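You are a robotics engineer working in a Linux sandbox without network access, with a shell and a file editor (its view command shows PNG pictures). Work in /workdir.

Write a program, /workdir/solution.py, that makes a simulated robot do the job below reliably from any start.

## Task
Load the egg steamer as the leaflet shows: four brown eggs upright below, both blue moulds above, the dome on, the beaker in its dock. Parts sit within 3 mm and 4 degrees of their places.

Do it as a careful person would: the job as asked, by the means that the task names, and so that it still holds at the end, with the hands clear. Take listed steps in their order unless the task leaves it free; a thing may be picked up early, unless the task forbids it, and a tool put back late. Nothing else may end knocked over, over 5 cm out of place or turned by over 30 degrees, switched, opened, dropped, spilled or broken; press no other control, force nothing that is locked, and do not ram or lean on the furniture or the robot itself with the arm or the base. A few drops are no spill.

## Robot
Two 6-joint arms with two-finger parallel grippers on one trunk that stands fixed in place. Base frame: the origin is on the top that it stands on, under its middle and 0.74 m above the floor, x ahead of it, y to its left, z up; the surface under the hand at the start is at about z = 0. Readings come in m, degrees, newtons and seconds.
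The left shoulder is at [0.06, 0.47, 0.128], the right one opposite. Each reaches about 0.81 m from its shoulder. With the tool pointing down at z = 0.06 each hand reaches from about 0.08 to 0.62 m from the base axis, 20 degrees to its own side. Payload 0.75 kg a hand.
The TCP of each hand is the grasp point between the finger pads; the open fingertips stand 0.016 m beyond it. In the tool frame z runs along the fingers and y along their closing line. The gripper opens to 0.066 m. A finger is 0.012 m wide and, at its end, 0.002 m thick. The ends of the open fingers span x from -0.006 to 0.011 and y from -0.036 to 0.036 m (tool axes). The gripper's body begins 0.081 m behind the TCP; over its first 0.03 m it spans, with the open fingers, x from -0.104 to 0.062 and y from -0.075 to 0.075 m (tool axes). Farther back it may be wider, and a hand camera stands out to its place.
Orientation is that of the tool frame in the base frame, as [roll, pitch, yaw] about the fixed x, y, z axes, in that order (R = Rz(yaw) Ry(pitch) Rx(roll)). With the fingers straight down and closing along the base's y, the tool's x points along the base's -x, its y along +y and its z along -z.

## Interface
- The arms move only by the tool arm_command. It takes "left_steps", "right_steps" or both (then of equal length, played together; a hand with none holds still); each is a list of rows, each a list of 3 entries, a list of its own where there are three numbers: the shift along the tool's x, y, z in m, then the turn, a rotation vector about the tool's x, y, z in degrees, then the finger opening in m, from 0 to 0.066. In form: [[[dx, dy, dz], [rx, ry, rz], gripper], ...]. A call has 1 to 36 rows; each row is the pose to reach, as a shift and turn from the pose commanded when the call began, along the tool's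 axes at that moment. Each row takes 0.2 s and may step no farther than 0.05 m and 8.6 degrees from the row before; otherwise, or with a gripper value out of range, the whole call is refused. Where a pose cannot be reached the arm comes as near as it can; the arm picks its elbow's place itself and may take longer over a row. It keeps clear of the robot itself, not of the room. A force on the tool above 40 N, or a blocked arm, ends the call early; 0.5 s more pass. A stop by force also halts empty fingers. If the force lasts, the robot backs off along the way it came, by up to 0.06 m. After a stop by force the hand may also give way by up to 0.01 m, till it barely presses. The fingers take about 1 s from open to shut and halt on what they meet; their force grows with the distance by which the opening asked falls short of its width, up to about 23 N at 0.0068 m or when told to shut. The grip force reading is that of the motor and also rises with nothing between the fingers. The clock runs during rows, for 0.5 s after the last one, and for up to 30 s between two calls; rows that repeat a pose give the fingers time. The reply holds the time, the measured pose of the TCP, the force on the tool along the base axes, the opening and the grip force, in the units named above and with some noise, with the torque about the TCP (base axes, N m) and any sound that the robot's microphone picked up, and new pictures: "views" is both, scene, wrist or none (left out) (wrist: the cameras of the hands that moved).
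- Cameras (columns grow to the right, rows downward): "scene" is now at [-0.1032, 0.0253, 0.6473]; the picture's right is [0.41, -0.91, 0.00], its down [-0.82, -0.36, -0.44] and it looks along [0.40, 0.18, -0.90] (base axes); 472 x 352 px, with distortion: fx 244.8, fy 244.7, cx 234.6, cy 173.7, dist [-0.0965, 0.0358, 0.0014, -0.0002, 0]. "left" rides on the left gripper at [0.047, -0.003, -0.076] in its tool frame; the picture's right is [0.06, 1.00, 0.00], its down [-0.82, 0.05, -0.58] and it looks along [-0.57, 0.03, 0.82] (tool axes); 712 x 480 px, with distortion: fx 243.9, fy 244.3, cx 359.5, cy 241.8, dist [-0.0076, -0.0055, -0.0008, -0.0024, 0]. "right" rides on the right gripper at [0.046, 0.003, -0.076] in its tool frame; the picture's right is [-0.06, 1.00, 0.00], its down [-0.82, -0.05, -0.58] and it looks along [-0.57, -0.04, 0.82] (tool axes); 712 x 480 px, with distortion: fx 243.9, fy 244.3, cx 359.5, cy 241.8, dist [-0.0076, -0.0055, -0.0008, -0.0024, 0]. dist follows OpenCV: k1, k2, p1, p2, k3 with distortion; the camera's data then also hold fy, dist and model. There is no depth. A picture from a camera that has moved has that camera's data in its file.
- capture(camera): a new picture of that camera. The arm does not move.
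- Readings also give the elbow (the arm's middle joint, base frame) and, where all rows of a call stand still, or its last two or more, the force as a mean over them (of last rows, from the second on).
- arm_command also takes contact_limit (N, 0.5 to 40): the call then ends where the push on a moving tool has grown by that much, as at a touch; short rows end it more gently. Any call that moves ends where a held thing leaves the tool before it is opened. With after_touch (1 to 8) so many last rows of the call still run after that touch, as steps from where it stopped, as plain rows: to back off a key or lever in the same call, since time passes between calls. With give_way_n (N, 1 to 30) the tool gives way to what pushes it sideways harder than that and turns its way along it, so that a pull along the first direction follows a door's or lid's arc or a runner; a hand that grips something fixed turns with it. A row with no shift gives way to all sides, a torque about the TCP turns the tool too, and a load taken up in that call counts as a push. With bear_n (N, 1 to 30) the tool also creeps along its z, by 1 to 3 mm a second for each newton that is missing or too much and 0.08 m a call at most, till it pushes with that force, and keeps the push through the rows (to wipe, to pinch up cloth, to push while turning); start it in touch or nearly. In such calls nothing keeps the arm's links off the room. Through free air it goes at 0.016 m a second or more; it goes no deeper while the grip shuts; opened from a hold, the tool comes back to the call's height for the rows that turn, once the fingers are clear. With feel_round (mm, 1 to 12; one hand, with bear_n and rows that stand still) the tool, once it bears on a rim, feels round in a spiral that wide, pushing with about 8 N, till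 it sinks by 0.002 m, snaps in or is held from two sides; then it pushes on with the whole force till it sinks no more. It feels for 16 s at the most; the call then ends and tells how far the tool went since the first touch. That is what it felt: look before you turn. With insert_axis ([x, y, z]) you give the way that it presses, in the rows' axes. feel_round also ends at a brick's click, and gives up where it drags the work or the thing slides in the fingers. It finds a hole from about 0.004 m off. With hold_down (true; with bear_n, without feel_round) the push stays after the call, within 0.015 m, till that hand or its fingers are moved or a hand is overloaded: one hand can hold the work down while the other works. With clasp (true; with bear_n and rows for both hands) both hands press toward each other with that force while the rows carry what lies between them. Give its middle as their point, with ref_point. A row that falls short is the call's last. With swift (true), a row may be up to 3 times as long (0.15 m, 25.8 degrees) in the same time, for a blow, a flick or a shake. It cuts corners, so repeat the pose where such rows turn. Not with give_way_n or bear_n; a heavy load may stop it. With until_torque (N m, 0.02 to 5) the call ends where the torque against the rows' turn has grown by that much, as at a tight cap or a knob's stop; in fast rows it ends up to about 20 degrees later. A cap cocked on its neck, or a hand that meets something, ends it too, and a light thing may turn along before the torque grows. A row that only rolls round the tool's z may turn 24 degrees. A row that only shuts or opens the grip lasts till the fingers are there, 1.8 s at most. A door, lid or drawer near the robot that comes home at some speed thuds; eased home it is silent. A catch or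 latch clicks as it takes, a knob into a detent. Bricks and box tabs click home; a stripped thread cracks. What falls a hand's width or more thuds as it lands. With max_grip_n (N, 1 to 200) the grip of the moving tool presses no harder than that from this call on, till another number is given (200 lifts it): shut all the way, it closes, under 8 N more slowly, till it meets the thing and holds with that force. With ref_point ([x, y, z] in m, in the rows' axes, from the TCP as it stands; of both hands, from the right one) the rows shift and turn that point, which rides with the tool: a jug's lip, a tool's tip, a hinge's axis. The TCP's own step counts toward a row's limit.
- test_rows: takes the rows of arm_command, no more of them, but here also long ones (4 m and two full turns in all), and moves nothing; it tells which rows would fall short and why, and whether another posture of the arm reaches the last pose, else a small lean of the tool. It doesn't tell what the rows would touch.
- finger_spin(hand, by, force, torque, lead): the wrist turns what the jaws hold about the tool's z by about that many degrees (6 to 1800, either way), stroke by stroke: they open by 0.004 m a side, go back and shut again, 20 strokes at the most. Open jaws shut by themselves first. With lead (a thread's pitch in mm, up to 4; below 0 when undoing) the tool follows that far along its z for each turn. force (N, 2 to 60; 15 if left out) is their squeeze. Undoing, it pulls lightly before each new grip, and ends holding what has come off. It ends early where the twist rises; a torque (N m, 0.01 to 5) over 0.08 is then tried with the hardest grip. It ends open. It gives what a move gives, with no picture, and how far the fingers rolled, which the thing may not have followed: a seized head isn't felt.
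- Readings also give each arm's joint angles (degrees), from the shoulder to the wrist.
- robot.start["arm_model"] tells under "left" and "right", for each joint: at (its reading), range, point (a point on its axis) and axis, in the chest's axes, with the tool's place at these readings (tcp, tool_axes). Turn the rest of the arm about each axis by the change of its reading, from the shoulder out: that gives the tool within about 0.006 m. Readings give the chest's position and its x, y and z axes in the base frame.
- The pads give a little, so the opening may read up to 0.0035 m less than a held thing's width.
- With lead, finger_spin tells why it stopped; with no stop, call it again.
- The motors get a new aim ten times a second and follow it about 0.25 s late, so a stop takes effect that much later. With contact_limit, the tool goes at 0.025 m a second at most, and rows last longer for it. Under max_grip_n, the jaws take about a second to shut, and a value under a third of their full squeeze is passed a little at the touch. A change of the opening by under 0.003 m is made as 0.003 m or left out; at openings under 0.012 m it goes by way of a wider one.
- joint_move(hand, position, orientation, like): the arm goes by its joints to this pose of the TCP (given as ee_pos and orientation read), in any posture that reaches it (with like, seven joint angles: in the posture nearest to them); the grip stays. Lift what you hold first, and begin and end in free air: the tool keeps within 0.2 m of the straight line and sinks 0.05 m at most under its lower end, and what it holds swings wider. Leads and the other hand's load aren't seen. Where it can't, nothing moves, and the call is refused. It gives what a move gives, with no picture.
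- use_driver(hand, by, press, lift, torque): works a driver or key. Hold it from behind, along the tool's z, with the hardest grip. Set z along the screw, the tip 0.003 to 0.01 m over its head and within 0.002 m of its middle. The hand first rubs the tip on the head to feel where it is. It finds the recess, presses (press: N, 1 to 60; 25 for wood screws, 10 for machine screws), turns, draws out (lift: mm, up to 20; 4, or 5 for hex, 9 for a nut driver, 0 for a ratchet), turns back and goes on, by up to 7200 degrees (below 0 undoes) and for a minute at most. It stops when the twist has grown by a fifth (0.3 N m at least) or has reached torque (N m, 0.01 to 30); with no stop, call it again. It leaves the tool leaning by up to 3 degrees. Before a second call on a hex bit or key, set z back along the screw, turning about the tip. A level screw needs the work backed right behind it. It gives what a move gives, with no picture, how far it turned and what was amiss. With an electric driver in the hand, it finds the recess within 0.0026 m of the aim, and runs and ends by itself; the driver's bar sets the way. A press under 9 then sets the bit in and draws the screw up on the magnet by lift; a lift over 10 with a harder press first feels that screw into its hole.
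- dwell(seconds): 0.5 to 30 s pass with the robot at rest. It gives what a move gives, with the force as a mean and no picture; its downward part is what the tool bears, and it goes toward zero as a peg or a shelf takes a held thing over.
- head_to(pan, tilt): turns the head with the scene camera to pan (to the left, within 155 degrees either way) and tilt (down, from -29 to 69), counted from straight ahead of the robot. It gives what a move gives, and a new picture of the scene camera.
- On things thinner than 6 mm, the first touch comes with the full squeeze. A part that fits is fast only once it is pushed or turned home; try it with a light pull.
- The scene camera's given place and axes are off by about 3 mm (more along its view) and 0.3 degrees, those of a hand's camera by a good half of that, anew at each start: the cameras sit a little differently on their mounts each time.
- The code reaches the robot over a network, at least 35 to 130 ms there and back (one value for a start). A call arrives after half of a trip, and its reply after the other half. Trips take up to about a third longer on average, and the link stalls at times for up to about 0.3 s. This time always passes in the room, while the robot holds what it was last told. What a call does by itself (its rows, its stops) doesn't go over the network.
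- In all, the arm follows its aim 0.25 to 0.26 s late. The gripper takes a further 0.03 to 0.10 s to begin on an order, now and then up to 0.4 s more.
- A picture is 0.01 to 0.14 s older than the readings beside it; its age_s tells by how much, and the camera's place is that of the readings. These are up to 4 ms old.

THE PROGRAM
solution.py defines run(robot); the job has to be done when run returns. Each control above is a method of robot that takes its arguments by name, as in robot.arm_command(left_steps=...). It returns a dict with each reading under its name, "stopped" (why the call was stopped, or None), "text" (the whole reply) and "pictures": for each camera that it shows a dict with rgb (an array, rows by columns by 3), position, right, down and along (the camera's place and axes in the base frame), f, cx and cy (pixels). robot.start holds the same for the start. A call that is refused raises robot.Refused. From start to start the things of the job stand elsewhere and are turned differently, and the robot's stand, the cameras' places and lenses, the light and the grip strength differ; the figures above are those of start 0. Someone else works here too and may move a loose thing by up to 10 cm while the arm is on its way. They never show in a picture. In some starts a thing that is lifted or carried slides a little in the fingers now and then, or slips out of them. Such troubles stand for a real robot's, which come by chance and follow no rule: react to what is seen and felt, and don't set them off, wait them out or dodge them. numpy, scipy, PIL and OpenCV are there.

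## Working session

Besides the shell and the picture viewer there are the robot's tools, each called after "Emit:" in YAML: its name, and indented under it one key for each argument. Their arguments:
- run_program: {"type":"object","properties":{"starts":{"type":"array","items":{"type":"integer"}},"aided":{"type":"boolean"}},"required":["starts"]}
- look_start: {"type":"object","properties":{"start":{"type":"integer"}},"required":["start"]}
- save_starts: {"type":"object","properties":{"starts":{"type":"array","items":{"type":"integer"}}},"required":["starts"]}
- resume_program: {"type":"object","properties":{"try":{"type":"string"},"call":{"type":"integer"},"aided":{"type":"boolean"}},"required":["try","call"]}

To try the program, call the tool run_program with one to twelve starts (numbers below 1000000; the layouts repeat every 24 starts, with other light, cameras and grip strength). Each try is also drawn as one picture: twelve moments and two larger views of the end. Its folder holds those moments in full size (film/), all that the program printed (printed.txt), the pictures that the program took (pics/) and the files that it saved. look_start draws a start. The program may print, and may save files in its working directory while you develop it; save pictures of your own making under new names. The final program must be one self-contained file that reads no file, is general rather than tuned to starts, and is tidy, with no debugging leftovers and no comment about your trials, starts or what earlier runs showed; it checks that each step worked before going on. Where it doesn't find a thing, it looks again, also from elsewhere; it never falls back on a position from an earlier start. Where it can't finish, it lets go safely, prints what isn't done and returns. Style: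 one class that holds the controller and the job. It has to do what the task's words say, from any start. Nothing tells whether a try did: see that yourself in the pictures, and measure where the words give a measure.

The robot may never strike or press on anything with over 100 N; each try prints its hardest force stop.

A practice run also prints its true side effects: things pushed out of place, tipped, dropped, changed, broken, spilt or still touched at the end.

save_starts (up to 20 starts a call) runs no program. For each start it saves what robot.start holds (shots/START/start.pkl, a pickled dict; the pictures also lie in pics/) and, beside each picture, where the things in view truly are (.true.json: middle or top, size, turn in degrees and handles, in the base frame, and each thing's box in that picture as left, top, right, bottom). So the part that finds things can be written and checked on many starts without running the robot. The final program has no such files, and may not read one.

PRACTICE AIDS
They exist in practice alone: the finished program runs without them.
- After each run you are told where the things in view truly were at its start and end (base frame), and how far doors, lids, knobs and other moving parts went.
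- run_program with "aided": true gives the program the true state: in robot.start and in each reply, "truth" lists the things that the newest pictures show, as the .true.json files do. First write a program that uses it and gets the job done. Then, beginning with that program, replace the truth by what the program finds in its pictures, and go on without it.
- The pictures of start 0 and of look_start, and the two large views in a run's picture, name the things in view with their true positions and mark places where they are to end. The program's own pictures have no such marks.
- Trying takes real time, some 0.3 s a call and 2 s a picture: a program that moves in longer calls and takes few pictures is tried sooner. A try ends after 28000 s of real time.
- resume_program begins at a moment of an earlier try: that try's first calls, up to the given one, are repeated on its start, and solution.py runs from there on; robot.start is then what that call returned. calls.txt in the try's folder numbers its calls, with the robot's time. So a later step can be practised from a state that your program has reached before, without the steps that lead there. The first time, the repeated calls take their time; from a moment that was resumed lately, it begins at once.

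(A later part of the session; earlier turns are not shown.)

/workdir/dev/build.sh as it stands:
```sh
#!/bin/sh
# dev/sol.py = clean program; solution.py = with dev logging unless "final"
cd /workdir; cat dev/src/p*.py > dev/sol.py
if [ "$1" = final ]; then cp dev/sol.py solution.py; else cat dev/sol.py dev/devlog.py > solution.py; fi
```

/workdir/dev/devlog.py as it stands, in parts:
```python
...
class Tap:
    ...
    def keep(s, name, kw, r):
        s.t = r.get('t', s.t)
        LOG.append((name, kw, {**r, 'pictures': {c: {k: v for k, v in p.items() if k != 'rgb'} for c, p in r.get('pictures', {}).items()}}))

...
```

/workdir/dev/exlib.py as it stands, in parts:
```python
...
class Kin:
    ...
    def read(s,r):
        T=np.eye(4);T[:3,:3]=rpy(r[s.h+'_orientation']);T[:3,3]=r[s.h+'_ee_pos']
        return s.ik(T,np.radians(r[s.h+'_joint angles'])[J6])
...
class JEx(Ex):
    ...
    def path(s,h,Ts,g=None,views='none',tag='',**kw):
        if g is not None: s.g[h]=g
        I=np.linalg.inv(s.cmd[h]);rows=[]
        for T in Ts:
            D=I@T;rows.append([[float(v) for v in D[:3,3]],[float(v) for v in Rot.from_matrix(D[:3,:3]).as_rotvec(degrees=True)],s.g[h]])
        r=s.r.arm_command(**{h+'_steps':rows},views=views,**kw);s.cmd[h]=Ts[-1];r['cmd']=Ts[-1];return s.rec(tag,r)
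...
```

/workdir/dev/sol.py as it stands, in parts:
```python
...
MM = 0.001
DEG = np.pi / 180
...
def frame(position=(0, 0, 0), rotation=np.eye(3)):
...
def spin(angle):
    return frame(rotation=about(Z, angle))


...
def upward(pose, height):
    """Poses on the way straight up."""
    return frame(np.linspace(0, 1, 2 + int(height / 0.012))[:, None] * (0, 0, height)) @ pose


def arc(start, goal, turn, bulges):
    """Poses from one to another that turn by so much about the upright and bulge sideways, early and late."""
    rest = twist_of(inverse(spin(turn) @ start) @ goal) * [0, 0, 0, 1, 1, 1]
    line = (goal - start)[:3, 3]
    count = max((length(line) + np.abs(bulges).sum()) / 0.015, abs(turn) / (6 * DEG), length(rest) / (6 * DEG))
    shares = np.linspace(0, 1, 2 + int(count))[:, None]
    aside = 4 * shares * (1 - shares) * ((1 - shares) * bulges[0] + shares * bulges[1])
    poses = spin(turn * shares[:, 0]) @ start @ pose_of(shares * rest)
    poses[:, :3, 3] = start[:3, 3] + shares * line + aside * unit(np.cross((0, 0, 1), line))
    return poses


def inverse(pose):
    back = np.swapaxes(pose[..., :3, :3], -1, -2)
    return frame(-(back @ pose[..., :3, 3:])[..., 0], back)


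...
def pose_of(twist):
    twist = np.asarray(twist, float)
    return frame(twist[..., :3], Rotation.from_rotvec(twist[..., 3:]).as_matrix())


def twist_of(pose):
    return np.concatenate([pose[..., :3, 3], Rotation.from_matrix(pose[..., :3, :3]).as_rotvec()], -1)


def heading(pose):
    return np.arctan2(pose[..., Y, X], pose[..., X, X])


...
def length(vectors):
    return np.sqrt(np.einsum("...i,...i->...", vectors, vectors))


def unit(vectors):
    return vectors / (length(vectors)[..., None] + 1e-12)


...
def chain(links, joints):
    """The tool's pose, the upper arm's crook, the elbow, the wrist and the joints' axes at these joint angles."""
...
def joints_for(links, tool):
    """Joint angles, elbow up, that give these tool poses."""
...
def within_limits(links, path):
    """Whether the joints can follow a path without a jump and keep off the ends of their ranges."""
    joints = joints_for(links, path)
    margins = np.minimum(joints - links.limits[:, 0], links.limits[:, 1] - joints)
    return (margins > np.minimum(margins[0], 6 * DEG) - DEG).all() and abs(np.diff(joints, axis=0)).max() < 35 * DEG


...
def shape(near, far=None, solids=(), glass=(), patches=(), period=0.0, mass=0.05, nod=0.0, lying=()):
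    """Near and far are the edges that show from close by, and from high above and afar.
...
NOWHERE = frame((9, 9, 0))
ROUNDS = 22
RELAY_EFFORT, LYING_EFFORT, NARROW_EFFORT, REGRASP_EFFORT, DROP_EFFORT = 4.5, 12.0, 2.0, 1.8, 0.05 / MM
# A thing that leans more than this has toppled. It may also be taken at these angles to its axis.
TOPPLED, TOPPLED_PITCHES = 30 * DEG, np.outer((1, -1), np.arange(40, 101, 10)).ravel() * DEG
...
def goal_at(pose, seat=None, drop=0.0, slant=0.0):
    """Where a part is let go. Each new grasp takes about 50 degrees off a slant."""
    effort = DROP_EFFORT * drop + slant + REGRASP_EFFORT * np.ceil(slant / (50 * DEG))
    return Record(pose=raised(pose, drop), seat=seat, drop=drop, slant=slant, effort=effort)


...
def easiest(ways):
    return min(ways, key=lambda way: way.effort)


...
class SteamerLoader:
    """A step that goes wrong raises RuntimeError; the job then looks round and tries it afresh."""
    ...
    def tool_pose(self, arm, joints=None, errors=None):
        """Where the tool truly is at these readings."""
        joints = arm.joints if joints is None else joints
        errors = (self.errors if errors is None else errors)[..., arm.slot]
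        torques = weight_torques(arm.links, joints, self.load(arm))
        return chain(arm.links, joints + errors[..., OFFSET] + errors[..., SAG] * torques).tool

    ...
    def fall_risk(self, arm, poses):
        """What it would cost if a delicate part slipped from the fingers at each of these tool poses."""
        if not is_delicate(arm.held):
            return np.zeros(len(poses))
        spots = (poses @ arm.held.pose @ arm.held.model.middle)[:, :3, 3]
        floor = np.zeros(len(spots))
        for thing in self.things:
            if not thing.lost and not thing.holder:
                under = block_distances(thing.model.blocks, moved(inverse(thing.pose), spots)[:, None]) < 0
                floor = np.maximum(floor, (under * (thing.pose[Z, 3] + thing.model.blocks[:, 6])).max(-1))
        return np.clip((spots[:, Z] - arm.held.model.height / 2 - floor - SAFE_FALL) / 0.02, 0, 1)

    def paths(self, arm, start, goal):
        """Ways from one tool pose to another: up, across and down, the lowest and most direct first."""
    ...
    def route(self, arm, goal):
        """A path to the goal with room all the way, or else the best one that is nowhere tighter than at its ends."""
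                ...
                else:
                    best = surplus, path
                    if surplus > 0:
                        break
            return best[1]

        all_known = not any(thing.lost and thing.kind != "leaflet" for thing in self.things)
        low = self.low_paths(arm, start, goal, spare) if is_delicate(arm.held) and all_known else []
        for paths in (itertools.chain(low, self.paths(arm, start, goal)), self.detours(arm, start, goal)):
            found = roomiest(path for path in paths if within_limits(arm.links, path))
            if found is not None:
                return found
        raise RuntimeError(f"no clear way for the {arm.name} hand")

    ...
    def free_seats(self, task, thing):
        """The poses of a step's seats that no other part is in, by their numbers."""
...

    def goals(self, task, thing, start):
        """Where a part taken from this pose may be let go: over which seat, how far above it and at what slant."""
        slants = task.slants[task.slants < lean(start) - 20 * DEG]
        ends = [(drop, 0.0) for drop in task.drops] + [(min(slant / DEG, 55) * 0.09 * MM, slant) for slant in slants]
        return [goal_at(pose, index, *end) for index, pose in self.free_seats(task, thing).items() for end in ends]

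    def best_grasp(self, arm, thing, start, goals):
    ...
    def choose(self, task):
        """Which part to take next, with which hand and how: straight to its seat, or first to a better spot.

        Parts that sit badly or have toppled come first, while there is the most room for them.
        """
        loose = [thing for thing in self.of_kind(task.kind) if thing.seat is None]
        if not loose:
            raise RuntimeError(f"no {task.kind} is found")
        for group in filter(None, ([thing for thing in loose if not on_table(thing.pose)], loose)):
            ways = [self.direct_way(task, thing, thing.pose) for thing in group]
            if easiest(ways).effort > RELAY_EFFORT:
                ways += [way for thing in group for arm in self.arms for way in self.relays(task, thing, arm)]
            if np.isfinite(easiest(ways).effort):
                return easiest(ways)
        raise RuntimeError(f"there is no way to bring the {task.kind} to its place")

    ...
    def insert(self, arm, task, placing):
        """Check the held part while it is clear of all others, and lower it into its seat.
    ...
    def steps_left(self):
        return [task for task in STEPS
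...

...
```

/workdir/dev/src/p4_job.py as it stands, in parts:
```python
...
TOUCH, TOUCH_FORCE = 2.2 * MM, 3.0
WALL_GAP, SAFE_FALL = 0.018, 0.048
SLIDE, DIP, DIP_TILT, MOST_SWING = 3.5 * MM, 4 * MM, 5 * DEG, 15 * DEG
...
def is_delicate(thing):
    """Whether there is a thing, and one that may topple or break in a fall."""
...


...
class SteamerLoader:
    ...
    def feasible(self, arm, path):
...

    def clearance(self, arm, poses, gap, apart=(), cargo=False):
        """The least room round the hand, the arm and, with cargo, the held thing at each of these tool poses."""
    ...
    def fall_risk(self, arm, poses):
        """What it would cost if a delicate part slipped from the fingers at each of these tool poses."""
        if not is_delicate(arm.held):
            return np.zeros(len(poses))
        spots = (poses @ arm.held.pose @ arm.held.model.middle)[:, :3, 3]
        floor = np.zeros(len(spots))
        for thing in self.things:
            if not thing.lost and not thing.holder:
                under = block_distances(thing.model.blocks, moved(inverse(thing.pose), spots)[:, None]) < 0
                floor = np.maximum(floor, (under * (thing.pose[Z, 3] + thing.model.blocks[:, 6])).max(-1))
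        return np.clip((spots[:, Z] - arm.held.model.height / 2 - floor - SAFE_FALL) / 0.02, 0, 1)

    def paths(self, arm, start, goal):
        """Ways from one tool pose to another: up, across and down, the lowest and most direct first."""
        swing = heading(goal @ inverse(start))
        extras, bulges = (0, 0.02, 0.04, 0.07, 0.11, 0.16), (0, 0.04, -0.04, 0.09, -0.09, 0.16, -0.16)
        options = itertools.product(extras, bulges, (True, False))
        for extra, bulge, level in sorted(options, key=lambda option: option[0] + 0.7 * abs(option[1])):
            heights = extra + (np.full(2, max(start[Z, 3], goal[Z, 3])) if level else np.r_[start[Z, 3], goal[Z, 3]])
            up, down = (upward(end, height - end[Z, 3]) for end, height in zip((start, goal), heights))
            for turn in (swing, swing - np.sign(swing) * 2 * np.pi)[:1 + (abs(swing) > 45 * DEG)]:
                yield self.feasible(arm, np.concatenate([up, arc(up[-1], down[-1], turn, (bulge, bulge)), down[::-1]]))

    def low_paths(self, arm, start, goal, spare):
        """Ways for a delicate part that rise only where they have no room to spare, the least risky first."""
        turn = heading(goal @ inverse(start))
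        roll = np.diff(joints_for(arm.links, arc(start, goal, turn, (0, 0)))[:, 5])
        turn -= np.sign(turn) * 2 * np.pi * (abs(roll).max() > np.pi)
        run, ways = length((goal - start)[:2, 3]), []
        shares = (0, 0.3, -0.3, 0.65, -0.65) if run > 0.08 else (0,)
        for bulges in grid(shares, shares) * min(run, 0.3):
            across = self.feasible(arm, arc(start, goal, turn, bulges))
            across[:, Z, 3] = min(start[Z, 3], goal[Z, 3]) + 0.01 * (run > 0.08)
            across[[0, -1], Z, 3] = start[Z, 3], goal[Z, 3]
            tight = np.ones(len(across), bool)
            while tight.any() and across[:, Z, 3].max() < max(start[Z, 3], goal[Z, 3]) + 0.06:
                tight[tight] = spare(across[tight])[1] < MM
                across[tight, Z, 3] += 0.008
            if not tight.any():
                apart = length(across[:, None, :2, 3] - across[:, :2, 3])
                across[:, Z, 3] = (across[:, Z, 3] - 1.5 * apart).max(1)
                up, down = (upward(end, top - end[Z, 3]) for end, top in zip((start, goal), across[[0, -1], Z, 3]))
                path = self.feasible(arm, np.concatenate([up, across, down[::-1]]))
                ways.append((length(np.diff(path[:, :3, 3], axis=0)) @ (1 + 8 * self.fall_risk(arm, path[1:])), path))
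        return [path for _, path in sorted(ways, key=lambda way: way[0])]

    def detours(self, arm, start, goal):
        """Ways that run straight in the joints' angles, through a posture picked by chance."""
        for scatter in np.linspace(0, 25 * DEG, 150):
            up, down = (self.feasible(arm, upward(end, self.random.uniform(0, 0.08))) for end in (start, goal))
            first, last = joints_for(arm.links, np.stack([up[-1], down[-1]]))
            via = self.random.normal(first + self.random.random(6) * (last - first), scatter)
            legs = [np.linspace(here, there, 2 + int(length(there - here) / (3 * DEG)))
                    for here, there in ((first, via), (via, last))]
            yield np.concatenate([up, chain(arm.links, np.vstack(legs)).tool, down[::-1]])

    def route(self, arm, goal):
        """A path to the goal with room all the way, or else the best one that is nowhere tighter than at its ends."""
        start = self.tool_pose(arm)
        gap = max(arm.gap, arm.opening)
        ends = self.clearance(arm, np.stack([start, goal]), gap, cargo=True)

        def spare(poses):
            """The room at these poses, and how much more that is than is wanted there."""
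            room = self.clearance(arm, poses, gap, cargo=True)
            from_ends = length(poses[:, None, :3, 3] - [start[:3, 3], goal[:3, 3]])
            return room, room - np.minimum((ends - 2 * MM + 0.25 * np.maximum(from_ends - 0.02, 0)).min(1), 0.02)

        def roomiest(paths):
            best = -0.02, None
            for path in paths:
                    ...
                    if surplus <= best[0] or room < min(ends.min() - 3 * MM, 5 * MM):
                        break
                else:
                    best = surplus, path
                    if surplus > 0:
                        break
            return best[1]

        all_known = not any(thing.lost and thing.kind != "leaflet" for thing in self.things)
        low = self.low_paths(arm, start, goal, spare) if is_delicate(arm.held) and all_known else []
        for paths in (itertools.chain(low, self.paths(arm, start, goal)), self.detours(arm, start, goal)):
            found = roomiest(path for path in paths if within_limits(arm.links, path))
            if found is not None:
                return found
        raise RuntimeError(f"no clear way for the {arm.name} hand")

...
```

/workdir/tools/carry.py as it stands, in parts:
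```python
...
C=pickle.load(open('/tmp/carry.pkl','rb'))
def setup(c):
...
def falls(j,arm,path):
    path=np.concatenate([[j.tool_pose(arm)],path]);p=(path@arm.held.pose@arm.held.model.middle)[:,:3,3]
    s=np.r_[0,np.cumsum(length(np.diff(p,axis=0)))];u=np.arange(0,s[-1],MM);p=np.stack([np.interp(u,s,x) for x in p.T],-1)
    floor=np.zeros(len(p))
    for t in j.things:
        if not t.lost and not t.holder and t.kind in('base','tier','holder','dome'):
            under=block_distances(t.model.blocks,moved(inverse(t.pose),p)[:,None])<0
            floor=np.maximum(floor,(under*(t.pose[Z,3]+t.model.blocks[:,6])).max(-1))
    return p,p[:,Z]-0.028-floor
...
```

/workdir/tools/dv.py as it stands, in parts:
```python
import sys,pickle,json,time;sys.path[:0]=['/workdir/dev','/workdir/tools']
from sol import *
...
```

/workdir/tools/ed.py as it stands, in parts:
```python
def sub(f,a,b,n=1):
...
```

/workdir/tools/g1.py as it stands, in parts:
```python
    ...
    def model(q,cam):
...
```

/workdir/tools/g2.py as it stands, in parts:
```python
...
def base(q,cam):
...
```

```bash
cd /workdir; cp -r dev/src dev/src_047; cat tools/ed.py; cat > /tmp/e1.py <<'E'
import sys; sys.path.insert(0,'/workdir/tools')
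from ed import *
import re
sub(1,'''def arc(start, goal, turn, bulges):
    """Poses from one to another that turn by so much about the upright and bulge sideways, early and late."""
    rest = twist_of(inverse(spin(turn) @ start) @ goal) * [0, 0, 0, 1, 1, 1]
    line = (goal - start)[:3, 3]
    count = max((length(line) + np.abs(bulges).sum()) / 0.015, abs(turn) / (6 * DEG), length(rest) / (6 * DEG))
    shares = np.linspace(0, 1, 2 + int(count))[:, None]
    aside = 4 * shares * (1 - shares) * ((1 - shares) * bulges[0] + shares * bulges[1])
    poses = spin(turn * shares[:, 0]) @ start @ pose_of(shares * rest)
    poses[:, :3, 3] = start[:3, 3] + shares * line + aside * unit(np.cross((0, 0, 1), line))
    return poses
''','''def sideways(start, goal):
    return unit(np.cross((0, 0, 1), (goal - start)[:3, 3]))


def arc(start, goal, turn, bulge=0.0, spacing=0.015):
    """Poses from one to another that turn by so much about the upright and bulge sideways."""
    rest = twist_of(inverse(spin(turn) @ start) @ goal) * [0, 0, 0, 1, 1, 1]
    line = (goal - start)[:3, 3]
    count = max((length(line) + 2 * abs(bulge)) / spacing, abs(turn) / (6 * DEG), length(rest) / (6 * DEG))
    shares = np.linspace(0, 1, 2 + int(count))[:, None]
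    poses = spin(turn * shares[:, 0]) @ start @ pose_of(shares * rest)
    poses[:, :3, 3] = start[:3, 3] + shares * line + 4 * shares * (1 - shares) * bulge * sideways(start, goal)
    return poses


def cheapest_lanes(spots, tolls):
    """The lane in each row of spots for the cheapest way from middle to middle, with a toll on each length."""
    lanes = np.arange(spots.shape[1])
    middle, barred = len(lanes) // 2, np.where(abs(lanes[:, None] - lanes) > 2, np.inf, 0)
    totals, origins = np.where(lanes == middle, 0, np.inf), []
    for before, here, toll in zip(spots, spots[1:], tolls[1:]):
        costs = totals[:, None] + length(before[:, None] - here) * toll + barred
        totals = costs.min(0)
        origins.append(costs.argmin(0))
    return list(itertools.accumulate(origins[::-1], lambda lane, origin: origin[lane], initial=middle))[::-1]
''')
sub(4,"arc(up[-1], down[-1], turn, (bulge, bulge))","arc(up[-1], down[-1], turn, bulge)")
s=open('/workdir/dev/src/p4_job.py').read()
a=s.index('    def low_paths(');b=s.index('    def detours(')
s=s[:a]+'''    def low_path(self, arm, start, goal, spare):
        """A way for a delicate part that leads round other things, and over them only where it has to."""
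        turn = heading(goal @ inverse(start))
        roll = np.diff(joints_for(arm.links, arc(start, goal, turn))[:, 5])
        line = arc(start, goal, turn - np.sign(turn) * 2 * np.pi * (abs(roll).max() > np.pi), spacing=0.008)
        heights = line[[0, -1], Z, 3]
        line[1:-1, Z, 3] = heights.min()
        half = min(int(length((goal - start)[:2, 3]) / 0.01), 24)
        lanes = frame(np.arange(-half, half + 1)[:, None] * 0.006 * sideways(start, goal))
        poses = self.feasible(arm, (lanes @ line[:, None]).reshape(-1, 4, 4))
        room, tight = np.zeros(len(poses)), np.ones(len(poses), bool)
        while tight.any():
            room[tight], surplus = spare(poses[tight])
            poses[tight, Z, 3] += np.where(surplus < 0, 2 * MM - surplus, 0)
            tight[tight] = (surplus < 0) & (poses[tight, Z, 3] < heights.max() + 0.06)
        tolls = 1 + 8 * self.fall_risk(arm, poses) + 10 * np.maximum(1 - room / ROOM, 0) ** 2
        poses = poses.reshape(len(line), -1, 4, 4)
        across = poses[range(len(line)), cheapest_lanes(poses[..., :3, 3], tolls.reshape(len(line), -1))]
        across[:, Z, 3] = (across[:, Z, 3] - 2.5 * length(across[:, None, :2, 3] - across[:, :2, 3])).max(1)
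        up, down = (upward(end, top - end[Z, 3]) for end, top in zip((start, goal), across[[0, -1], Z, 3]))
        return self.feasible(arm, np.concatenate([up, across, down[::-1]]))

'''+s[b:]
open('/workdir/dev/src/p4_job.py','w').write(s)
sub(4,'''        ends = self.clearance(arm, np.stack([start, goal]), gap, cargo=True)
''','''        ends = self.clearance(arm, np.stack([start, goal]), gap, cargo=True)
        keep_low = is_delicate(arm.held) and not any(thing.lost and thing.kind != "leaflet" for thing in self.things)
''')
sub(4,'''            return room, room - np.minimum((ends - 2 * MM + 0.25 * np.maximum(from_ends - 0.02, 0)).min(1), 0.02)
''','''            wanted = (ends - 2 * MM + 0.25 * np.maximum(from_ends - 0.02, 0)).min(1)
            return room, room - np.minimum(wanted, LOW_ROOM if keep_low else ROOM)
''')
sub(4,'''        all_known = not any(thing.lost and thing.kind != "leaflet" for thing in self.things)
        low = self.low_paths(arm, start, goal, spare) if is_delicate(arm.held) and all_known else []
''','''        low = [self.low_path(arm, start, goal, spare)] if keep_low else []
''')
sub(4,"WALL_GAP, SAFE_FALL = 0.018, 0.048","ROOM, LOW_ROOM, WALL_GAP, SAFE_FALL = 0.02, 0.012, 0.018, 0.036")
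sub(4,'''            if not thing.lost and not thing.holder:
                under = block''','''            if thing.model.period and not thing.lost:
                under = block''')
sub(4,"- floor - SAFE_FALL) / 0.02, 0, 1)","- floor - SAFE_FALL) / 0.014, 0, 1)")
E
python /tmp/e1.py; dev/build.sh; cd tools; V=1 SHOW=3,9,27,30,39,48,54,57,66 python carry.py | cut -c1-100 | awk 'NR%3==1 || /length/'
```

```text
def sub(f,a,b,n=1):
    f={'1':'p1_geometry','2':'p2_shapes','3':'p3_vision','4':'p4_job','5':'p5_job'}.get(str(f),f)
    f=f if '/' in f else f'/workdir/dev/src/{f}.py'
    s=open(f).read(); assert s.count(a)>=1,(f,a); assert n==0 or s.count(a)==1,('many',f,a); open(f,'w').write(s.replace(a,b))
DEV='/workdir/dev/devlog.py'
0 040_start74 66 [411.  62.  38.  31.  13.]
3 040_start75 125 [578.  96.  61.  30.  12.]
6 040_start77 76 [311.  48.  16.  30.  13.]
9 040_start78 125 [584. 139. 100.  31.  10.]
12 040_start80 65 [356.  45.  15.  30.  12.]
15 040_start81 94 [373.  60.  55.  30.  13.]
18 040_start82 145 [267.  51.  28.  13.  12.]
21 040_start84 94 [356.  57.  51.  31.  13.]
24 040_start85 146 [469.  75.  69.  30.  12.]
27 044_start66 80 [357.  99.  54.  31.  12.]
30 044_start76 123 [448. 118.  85.  30.  12.]
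33 044_start82 74 [383.  48.  20.  30.  12.]
36 044_start86 131 [426.  78.  66.  35.  12.]
39 044_start88 144 [407.  97.  44.  33.  12.]
42 044_start96 96 [333.  60.  54.  31.  13.]
45 044_start96 331 [529. 117.  82.  32.  12.]
48 044_start98 68 [418.  56.  32.  30.  12.]
51 044_start99 125 [456.  59.  28.  30.  12.]
54 047_start101 74 [343. 317. 312.  76.  16.]
57 047_start103 97 [418. 149. 113.  31.  12.]
60 047_start104 151 [184.  53.  35.  32.  12.]
63 047_start105 253 [427.  57.  52.  29.  13.]
66 047_start107 96 [412.  48.  17.  31.  12.]
69 047_start108 153 [288.  46.  22.  14.  12.]
72 047_start110 93 [305. 107. 100.  29.  12.]
75 047_start82 156 [275.  45.  21.  14.  12.]
76 length, >40, >45, median fall, room [367.   80.9  57.3  30.7  12.3] cpu each 1.81
```

View /workdir/v/a.png

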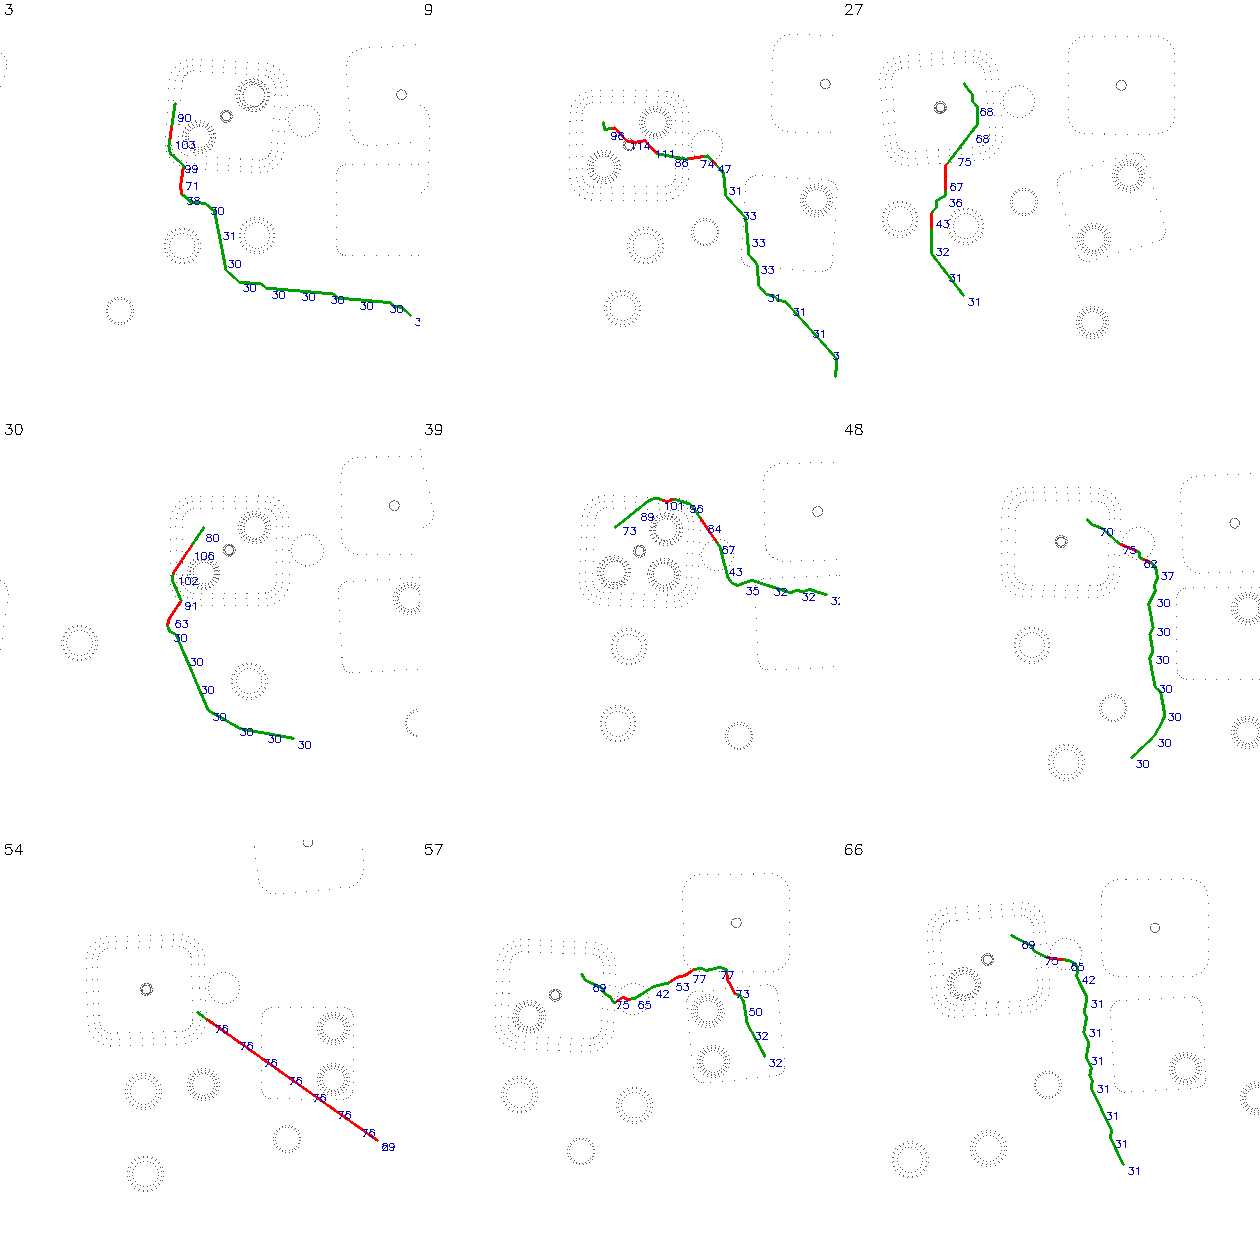

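```bash
cd /workdir; cat > /tmp/e2.py <<'E'
import sys; sys.path.insert(0,'/workdir/tools')
from ed import *
sub(4,"spots)[:, None]) < 0\n","spots)[:, None]) < -0.008\n")
sub('/workdir/tools/carry.py',"p)[:,None])<0","p)[:,None])<-0.008")
E
python /tmp/e2.py; dev/build.sh; cd tools; cat > /tmp/s52.py <<'E'
import sys; sys.path.insert(0,'/workdir/tools')
from carry import *
for i,c in enumerate(C[::2]):
    j,arm=setup(c);keep={}
    lp=j.low_path
    def f(arm,a,b,spare):
        p=lp(arm,a,b,spare);keep['p']=p;keep['s']=spare(p);return p
    j.low_path=f
    path=j.route(arm,c['mv']['goal'])
    if 'p' in keep and path is not keep['p']:
        k=keep['s'][1].argmin()
        print(i,within_limits(arm.links,keep['p']),k,len(keep['p']),keep['p'][k,:3,3]*1e3,keep['s'][0][k]*1e3,keep['s'][1][k]*1e3)
    elif 'p' not in keep: print(i,'no low',[t.kind for t in j.things if t.lost])
E
python /tmp/s52.py
```

```text
31 True 17 51 [325.7  -33.88  75.48] 10.510519304620276 -1.489480695379724
54 True 16 43 [321.03 -34.3   79.87] 9.376743092568516 -2.623256907431485
```

```bash
cd /workdir; cat > /tmp/e3.py <<'E'
import sys; sys.path.insert(0,'/workdir/tools')
from ed import *
sub(4,"10 * np.maximum(1 - room / ROOM, 0) ** 2","30 * np.maximum(1 - room / ROOM, 0) ** 3")
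sub(4,"for paths in (itertools.chain(low, self.paths(arm, start, goal)), self.detours(arm, start, goal)):","for paths in (low, self.paths(arm, start, goal), self.detours(arm, start, goal)):")
E
python /tmp/e3.py; dev/build.sh; cd tools; python /tmp/s52.py;  V=1 SHOW=3,9,27,30,39,48,54,57,72 python carry.py | cut -c1-100 | tail -1
```

```text
76 length, >40, >45, median fall, room [366.8  91.2  66.4  30.6  12.2] cpu each 2.11
```

View /workdir/v/a.png

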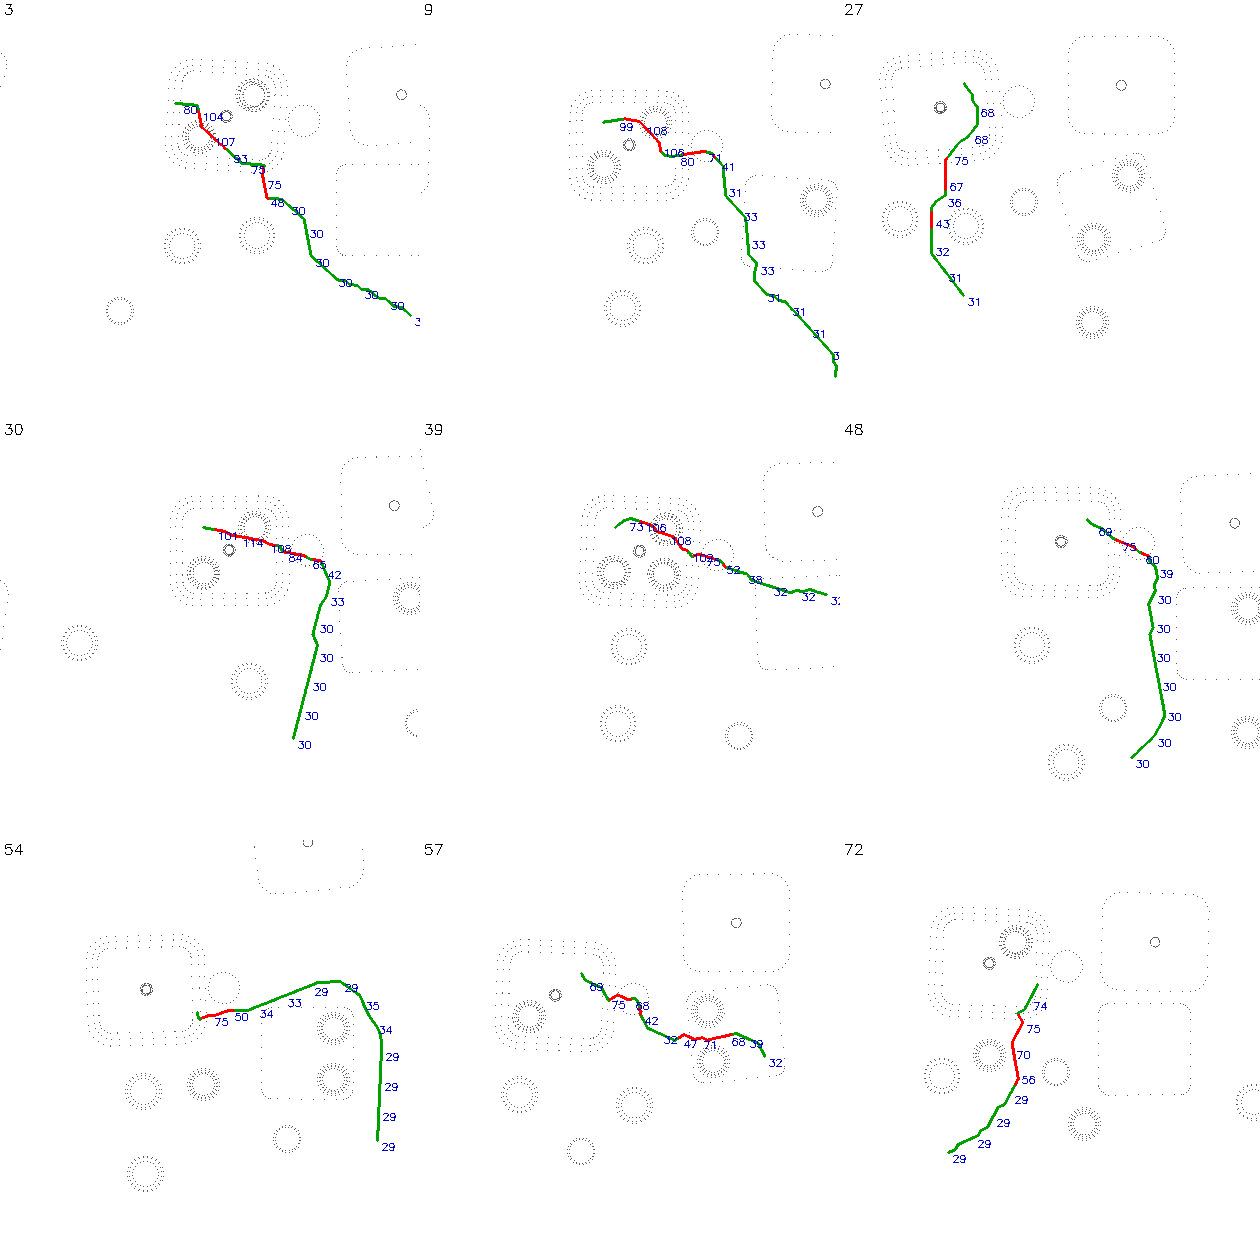

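```bash
cd /workdir; cat tools/mock.py
```

```text
"""mock.py [shift] starts... : planner only, ideal arms, true poses"""
from dv import *
import sol,os
sol.LAG*=0
class Bot:
    class Refused(Exception): pass
    def __init__(s,n):
        s.start=pickle.load(open(f'/workdir/shots/{n}/start.pkl','rb'));s.r=dict(s.start);s.rows=s.calls=s.pics=0
    def pose(s,a): return frame(s.r[a+'_ee_pos'],Rotation.from_euler('xyz',s.r[a+'_orientation'],degrees=True).as_matrix())
    def arm_command(s,**k):
        for a in('left','right'):
            if a+'_steps' in k:
                R=k[a+'_steps'];T=np.array([np.zeros(6)]+[np.r_[r[0],np.array(r[1])*DEG] for r in R]);P=s.pose(a)@pose_of(T);d=twist_of(inverse(P[:-1])@P[1:])
                assert length(d[:,:3]).max()<.05 and length(d[:,3:]).max()<8.6*DEG and length(np.diff(T[:,:3],axis=0)).max()<.05
                if length(np.diff(T[:,3:],axis=0)).max()>8.6*DEG: s.rv=length(np.diff(T[:,3:],axis=0)).max()/DEG
                s.r[a+'_ee_pos']=P[-1,:3,3];s.r[a+'_orientation']=Rotation.from_matrix(P[-1,:3,:3]).as_euler('xyz',degrees=True);s.r[a+'_finger_gap']=R[-1][2] or s.width;s.rows+=len(R);s.calls+=1
        return {**s.r,'stopped':None}
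class Mock(SteamerLoader):
    def look(s,arm=None):
        s.robot.pics+=1
        if not hasattr(s,'sv'): p=s.robot.start['pictures']['scene'];s.sv=view_of(p);s.sv.arm=None;s.sv.as_read=camera_as_read(p)
        return s.sv
    def learn_lag(s,*a): pass
    def measure(s,*a): return True
    def settle_turn(s,v,t): t.fresh=False
    def search(s,v,t):
        for i,(k,P) in enumerate(s.T):
            if k==t.kind: s.assume(t,P,spread(1,1));del s.T[i];return
    def approach(s,w):
        arm,t=w.arm,w.thing;g=super().approach(w)
        s.robot.width=GRIPS[t.kind].width;s.out.append(f"{t.kind}{'R'*(arm.name=='right')}{round(180-lean(t.pose@g)/DEG) or ''}{'L'*bool(lean(t.pose)>1)}");return g
    def settle_stance(s,*a): pass
    def lose(s,t): pass
    def put_in(s,arm,task,p):
        i=p.goal;s.drop=i.drop
        if i.slant: s.out[-1]+=f's{i.slant/DEG:.0f}'
        if task.kind=='beaker': s.out[-1]+=f'd{i.drop*1e3:.0f}'
        if p.effort>1.5: s.out[-1]+=f'({p.effort:.1f})'
        super().put_in(arm,task,p)
    def vantage(s,*a):
        v=super().vantage(*a)
        if v is None: s.out.append('(nv)')
        return v
    def touch_down(s,arm,goal):
        if not s.__dict__.pop('drop',0): goal=raised(goal,GRIPS[arm.held.kind].press)
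        return super().touch_down(arm,goal)
    def set_down(s,*a): s.out[-1]+='>';super().set_down(*a)
    def route(s,arm,goal):
        p=super().route(arm,goal);c=s.clearance(arm,p,max(arm.gap,arm.opening),cargo=True)
        if c.min()<min(.004,c[0]-.001,c[-1]-.001): s.out.append(f'!room{c.min()*1e3:.0f}')
        s.top=max(s.top,p[:,2,3].max() if arm.held else 0)
        return p
    def attempt(s,f,*a):
        try: f(*a);return True
        except RuntimeError as e:
            if s.out[-1:]!=[f'[{e}]']: s.out.append(f'[{e}]')
            return False
def truth(n):
    T={}
    for c in('scene','left','right'):
        for t in (lambda j:j if isinstance(j,list) else j['things'])(json.load(open(f'/workdir/shots/{n}/pics/000_{c}.true.json'))): T[t['name'],tuple(t['centre'])]=t
    T=list(T.values());o=true_things(T)
    for t in T:
        if t['name']=='leaflet' and t['centre'][1]>-.1: o.append(('leaflet',frame([*t['centre'][:2],0],about(Z,(t['yaw']+90)*DEG))@frame((-.0965,0,0))))
    return o
def one(n):
    j=Mock(Bot(n));j.T=truth(n);j.out=[];j.top=0;t=time.time();note=''
    miss=[k for k,(c,_) in SOUGHT.items() if sum(x[0]==k for x in j.T)<c]
    if miss:
        v=j.look()
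        for k in SOUGHT:
            for th in [x for x in j.things if x.kind==k]:
                j.search(v,th)
        for th in j.things:
            if th.lost: SteamerLoader.search(j,v,th)
        j.things=[th for th in j.things if not th.lost];j.T=[];note=''
    else:
        for th in j.things: j.search(None,th)
    if os.environ.get('MOVE'):
        rg=np.random.default_rng(n+int(os.environ.get('SEED',0)));th=j.of_kind(os.environ['MOVE'])[0]
        for _ in range(300):
            a=rg.uniform(0,7);P=frame(np.r_[np.cos(a),np.sin(a),0]*rg.uniform(.06,.1))@th.pose
            if j.vacant(moved(P,th.model.skin),th,.008).all(): th.pose=P;note+=str(np.round(P[:2,3]*1e3));break
    if os.environ.get('LYING'):
        kind=os.environ['LYING'];rg=np.random.default_rng(n+int(os.environ.get('SEED',0)));th=j.of_kind(kind)[rg.integers(len(j.of_kind(kind)))]
        for _ in range(300):
            c=np.array([rg.uniform(.08,.33),rg.uniform(-.1,.45),0])
            if j.vacant(c[None],th,.029).all() and length(c[:2]-(.06,.47))>.17: break
        h=rg.uniform(0,7);th.pose=frame(c)@spin(h)@th.model.toppled[0];th.fresh=False;note+=f'{np.round(c[:2]*1e3)} {np.degrees(wrapped(h)):.0f}'
        if kind=='egg': j.steps_left=lambda:[t for t in SteamerLoader.steps_left(j) if t.kind in('pan','rack','egg')]
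    sol.ROUNDS=5
    import io,contextlib
    with contextlib.redirect_stdout(io.StringIO()) as f: j.run()
    return f"{n} {note} {' '.join(j.out)} {'' if 'loaded' in f.getvalue() else 'FAIL'} top{j.top:.2f} {time.time()-t:.0f}s {getattr(j.robot,'rv','')}"
if __name__=='__main__':
    from multiprocessing import Pool
    with Pool(2) as P:
        for r in P.imap(one,[int(a) for a in sys.argv[1:]] or range(24)): print(r,flush=True)
```

```bash
cd /workdir; cat > /tmp/e4.py <<'E'
import sys; sys.path.insert(0,'/workdir/tools')
from ed import *
M='/workdir/tools/mock.py'
sub(M,"        s.top=max(","""        if arm.held and arm.held.kind=='egg':
            q=np.concatenate([[s.tool_pose(arm)],p]);s.risk=getattr(s,'risk',0)+1e3*length(np.diff(q[:,:3,3],axis=0))@(s.fall_risk(arm,p)>.6)
        s.top=max(""")
sub(M,"top{j.top:.2f}","risk {getattr(j,'risk',0):.0f} rows {j.robot.rows} top{j.top:.2f}")
sub(M,"    sol.ROUNDS=5\n","    sol.ROUNDS=5\n    if os.environ.get('W'): sol.NEAR_EFFORT,sol.FAR_EFFORT=map(float,os.environ['W'].split(','))\n    if os.environ.get('EGGS'): j.steps_left=lambda:[t for t in SteamerLoader.steps_left(j) if t.kind in('pan','rack','egg')]\n")
sub(5,'''        """Where a part taken from this pose may be let go: over which seat, how far above it and at what slant."""
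''','''        """Where a part taken from this pose may be let go: over which seat, how far above it and at what slant.

        The far seats are filled first, so that few parts are carried over others.
        """
''')
sub(5,'''        return [goal_at(pose, index, *end) for index, pose in self.free_seats(task, thing).items() for end in ends]
''','''        goals = [goal_at(pose, index, *end) for index, pose in self.free_seats(task, thing).items() for end in ends]
        runs = [length((goal.pose - start)[:2, 3]) for goal in goals]
        for goal, run in zip(goals, runs):
            goal.effort += FAR_EFFORT * (max(runs) - run)
        return goals
''')
sub(5,'''                return easiest(ways)
        raise''','''                return min(ways, key=lambda way: way.effort + NEAR_EFFORT * length((way.thing.pose - self.base.pose)[:2, 3]))
        raise''')
sub(4,"ROUNDS = 22\n","ROUNDS = 22\nNEAR_EFFORT, FAR_EFFORT = 5, 10\n")
E
python /tmp/e4.py; dev/build.sh; cd tools; for w in 0,0 6,12; do EGGS=1 W=$w python mock.py 0 1 2 3 4 5 6 7 8 9 10 11 > /tmp/m_$w.txt; cat /tmp/m_$w.txt | cut -c1-150; done
```

```text
0  pan(1.8) rack egg egg12 egg12 egg  risk 222 rows 774 top0.15 25s 
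1  pan(1.8) rack egg egg egg egg  risk 231 rows 724 top0.17 25s 
2  pan(1.9) rack egg egg12 egg24 egg24(1.5)  risk 226 rows 774 top0.15 21s 
3  pan(1.8) rack egg egg egg12 egg36(2.0)  risk 278 rows 739 top0.15 21s 
4  pan(1.8) rack egg egg egg egg24  risk 204 rows 738 top0.21 21s 
5  pan(1.8) rack egg egg egg egg  risk 207 rows 728 top0.21 26s 
6  pan(1.8) rack egg egg egg egg12  risk 216 rows 777 top0.15 22s 
7  pan(1.8) rack egg egg egg egg  risk 279 rows 714 top0.21 25s 
8  pan(1.8) rack egg egg egg egg  risk 248 rows 695 top0.21 23s 
9  pan(1.9) rack egg egg12 egg egg12  risk 293 rows 769 top0.17 31s 
10  pan(1.8) rack egg egg egg egg  risk 248 rows 691 top0.17 28s 
11  pan(1.8) rack egg egg egg egg12  risk 250 rows 732 top0.15 26s 
0  pan(1.8) rack egg egg egg egg12  risk 133 rows 754 top0.14 27s 
1  pan(1.8) rack egg egg egg egg  risk 192 rows 710 top0.17 25s 
2  pan(1.9) rack egg egg12 egg24 egg24  risk 156 rows 781 top0.14 22s 
3  pan(1.8) rack egg egg egg12 egg36(1.9)  risk 162 rows 748 top0.14 21s 
4  pan(1.8) rack egg egg egg egg24  risk 211 rows 738 top0.21 19s 
5  pan(1.8) rack egg egg egg egg  risk 136 rows 713 top0.21 22s 
6  pan(1.8) rack egg egg egg12 egg  risk 137 rows 768 top0.15 21s 
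7  pan(1.8) rack egg egg egg egg  risk 113 rows 712 top0.21 24s 
8  pan(1.8) rack egg egg egg egg  risk 161 rows 694 top0.21 23s 
9  pan(1.9) rack egg egg egg12 egg12  risk 207 rows 762 top0.17 27s 
10  pan(1.8) rack egg egg egg egg  risk 166 rows 688 top0.17 23s 
11  pan(1.8) rack egg egg egg egg12  risk 202 rows 720 top0.14 24s 
```

```bash
cd /workdir; cat > /tmp/e5.py <<'E'
import sys; sys.path.insert(0,'/workdir/tools')
from ed import *
sub(4,"NEAR_EFFORT, FAR_EFFORT = 5, 10\n","")
sub(4,"RELAY_EFFORT, LYING_EFFORT, NARROW_EFFORT, REGRASP_EFFORT, DROP_EFFORT = 4.5, 12.0, 2.0, 1.8, 0.05 / MM\n",
"RELAY_EFFORT, LYING_EFFORT, NARROW_EFFORT, REGRASP_EFFORT = 4.5, 12.0, 2.0, 1.8\nDROP_EFFORT, ORDER_EFFORT = 0.05 / MM, 0.009 / MM\n")
sub(5,"FAR_EFFORT","ORDER_EFFORT")
sub(5,'''                return min(ways, key=lambda way: way.effort + NEAR_EFFORT * length((way.thing.pose - self.base.pose)[:2, 3]))
''','''                runs = [length((way.thing.pose - self.base.pose)[:2, 3]) for way in ways]
                return ways[np.argmin([way.effort + ORDER_EFFORT * run for way, run in zip(ways, runs)])]
''')
sub(5,"Parts that sit badly or have toppled come first, while there is the most room for them.","Parts that sit badly or have toppled come first, while there is the most room for them; then the near ones.")
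E
python /tmp/e5.py; dev/build.sh; awk 'length($0)>120' dev/sol.py; cd tools; timeout 560 python mock.py | cut -c1-170
```

```text
0  pan(1.8) rack egg egg egg egg12 tier10 mould mould dome beaker30d0  risk 129 rows 1247 top0.24 43s 
1  pan(1.8) rack egg egg egg egg tier20 mould12 mould dome beaker30d0  risk 192 rows 1180 top0.24 39s 
2  pan(1.9) rack egg egg12 egg24 egg24 tier30 mould12 mould dome beakerR30d0  risk 156 rows 1344 top0.25 34s 
3  pan(1.8) rack egg egg egg12 egg36(1.9) tier30 mould mould dome beaker20d12(2.3)  risk 162 rows 1236 top0.25 34s 
4  pan(1.8) rack egg egg egg egg24 tier30 mould mould dome beakerR20d0  risk 211 rows 1290 top0.24 32s 
5  pan(1.8) rack egg egg egg egg tier30 mould12 mould dome beaker30d0  risk 136 rows 1185 top0.25 35s 
6  pan(1.8) rack egg egg egg12 egg tier40 mould12 mould dome beaker20d12  risk 137 rows 1228 top0.24 34s 
7  pan(1.8) rack egg egg egg egg tier20 mould12 mould dome beaker30d0  risk 113 rows 1177 top0.24 35s 
8  pan(1.8) rack egg egg egg egg tier20 mould12 mould dome beaker30d0  risk 161 rows 1154 top0.24 34s 
9  pan(1.9) rack egg egg egg12 egg12 tier20 mould12 mould dome beaker20d12  risk 207 rows 1221 top0.25 38s 
10  pan(1.8) rack egg egg egg egg tier20 mould mould dome beaker30d0  risk 166 rows 1211 top0.24 31s 
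11  pan(1.8) rack egg egg egg egg12 tier20 mould mould12 dome beaker30d0  risk 202 rows 1212 top0.25 29s 
12  pan(1.9) rack egg egg egg egg24 tier30 mould mould dome beaker30d6(2.9)  risk 222 rows 1260 top0.25 27s 
13  pan(1.8) rack egg egg egg egg12 tier30 mould12 mould12 dome beakerR30d0  risk 233 rows 1303 top0.25 24s 
14  pan(1.8) rack egg egg egg egg tier10 mould12 mould12 dome beaker30d0  risk 223 rows 1152 top0.24 27s 
15  pan(1.9) rack egg egg egg24 egg36(2.0) tier40 mould12 mould dome beakerR30d0  risk 199 rows 1304 top0.24 29s 
16  pan(1.9) rack egg egg12 egg24 egg12 tier30 mould12 mould dome beakerR20d0  risk 181 rows 1300 top0.24 23s 
17  pan(1.8) rack egg egg egg egg tier30 mould mould dome beaker30d0  risk 166 rows 1249 top0.25 29s 
18  pan(1.9) rack egg egg egg egg tier10 mould mould12 dome beaker30d0  risk 207 rows 1175 top0.25 26s 
19  pan(1.9) rack egg egg egg24 egg24 tier40 mould12 mould dome beakerR20d0  risk 172 rows 1337 top0.25 23s 
20  pan(1.8) rack egg egg egg egg tier20 mould mould dome beaker30d0  risk 157 rows 1230 top0.25 31s 
21  pan(1.8) rack egg egg egg egg24 tier30 mould12 mould12 dome10 beaker20d0  risk 196 rows 1230 top0.26 25s 
22  pan(1.9) rack egg egg12 egg12 egg24 tier30 mould mould dome beaker20d0(2.2)  risk 222 rows 1303 top0.24 27s 
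23  pan(1.8) rack egg egg egg24 egg12 tier40 (nv) mould mould dome beakerR20d0  risk 136 rows 1320 top0.24 24s 
```

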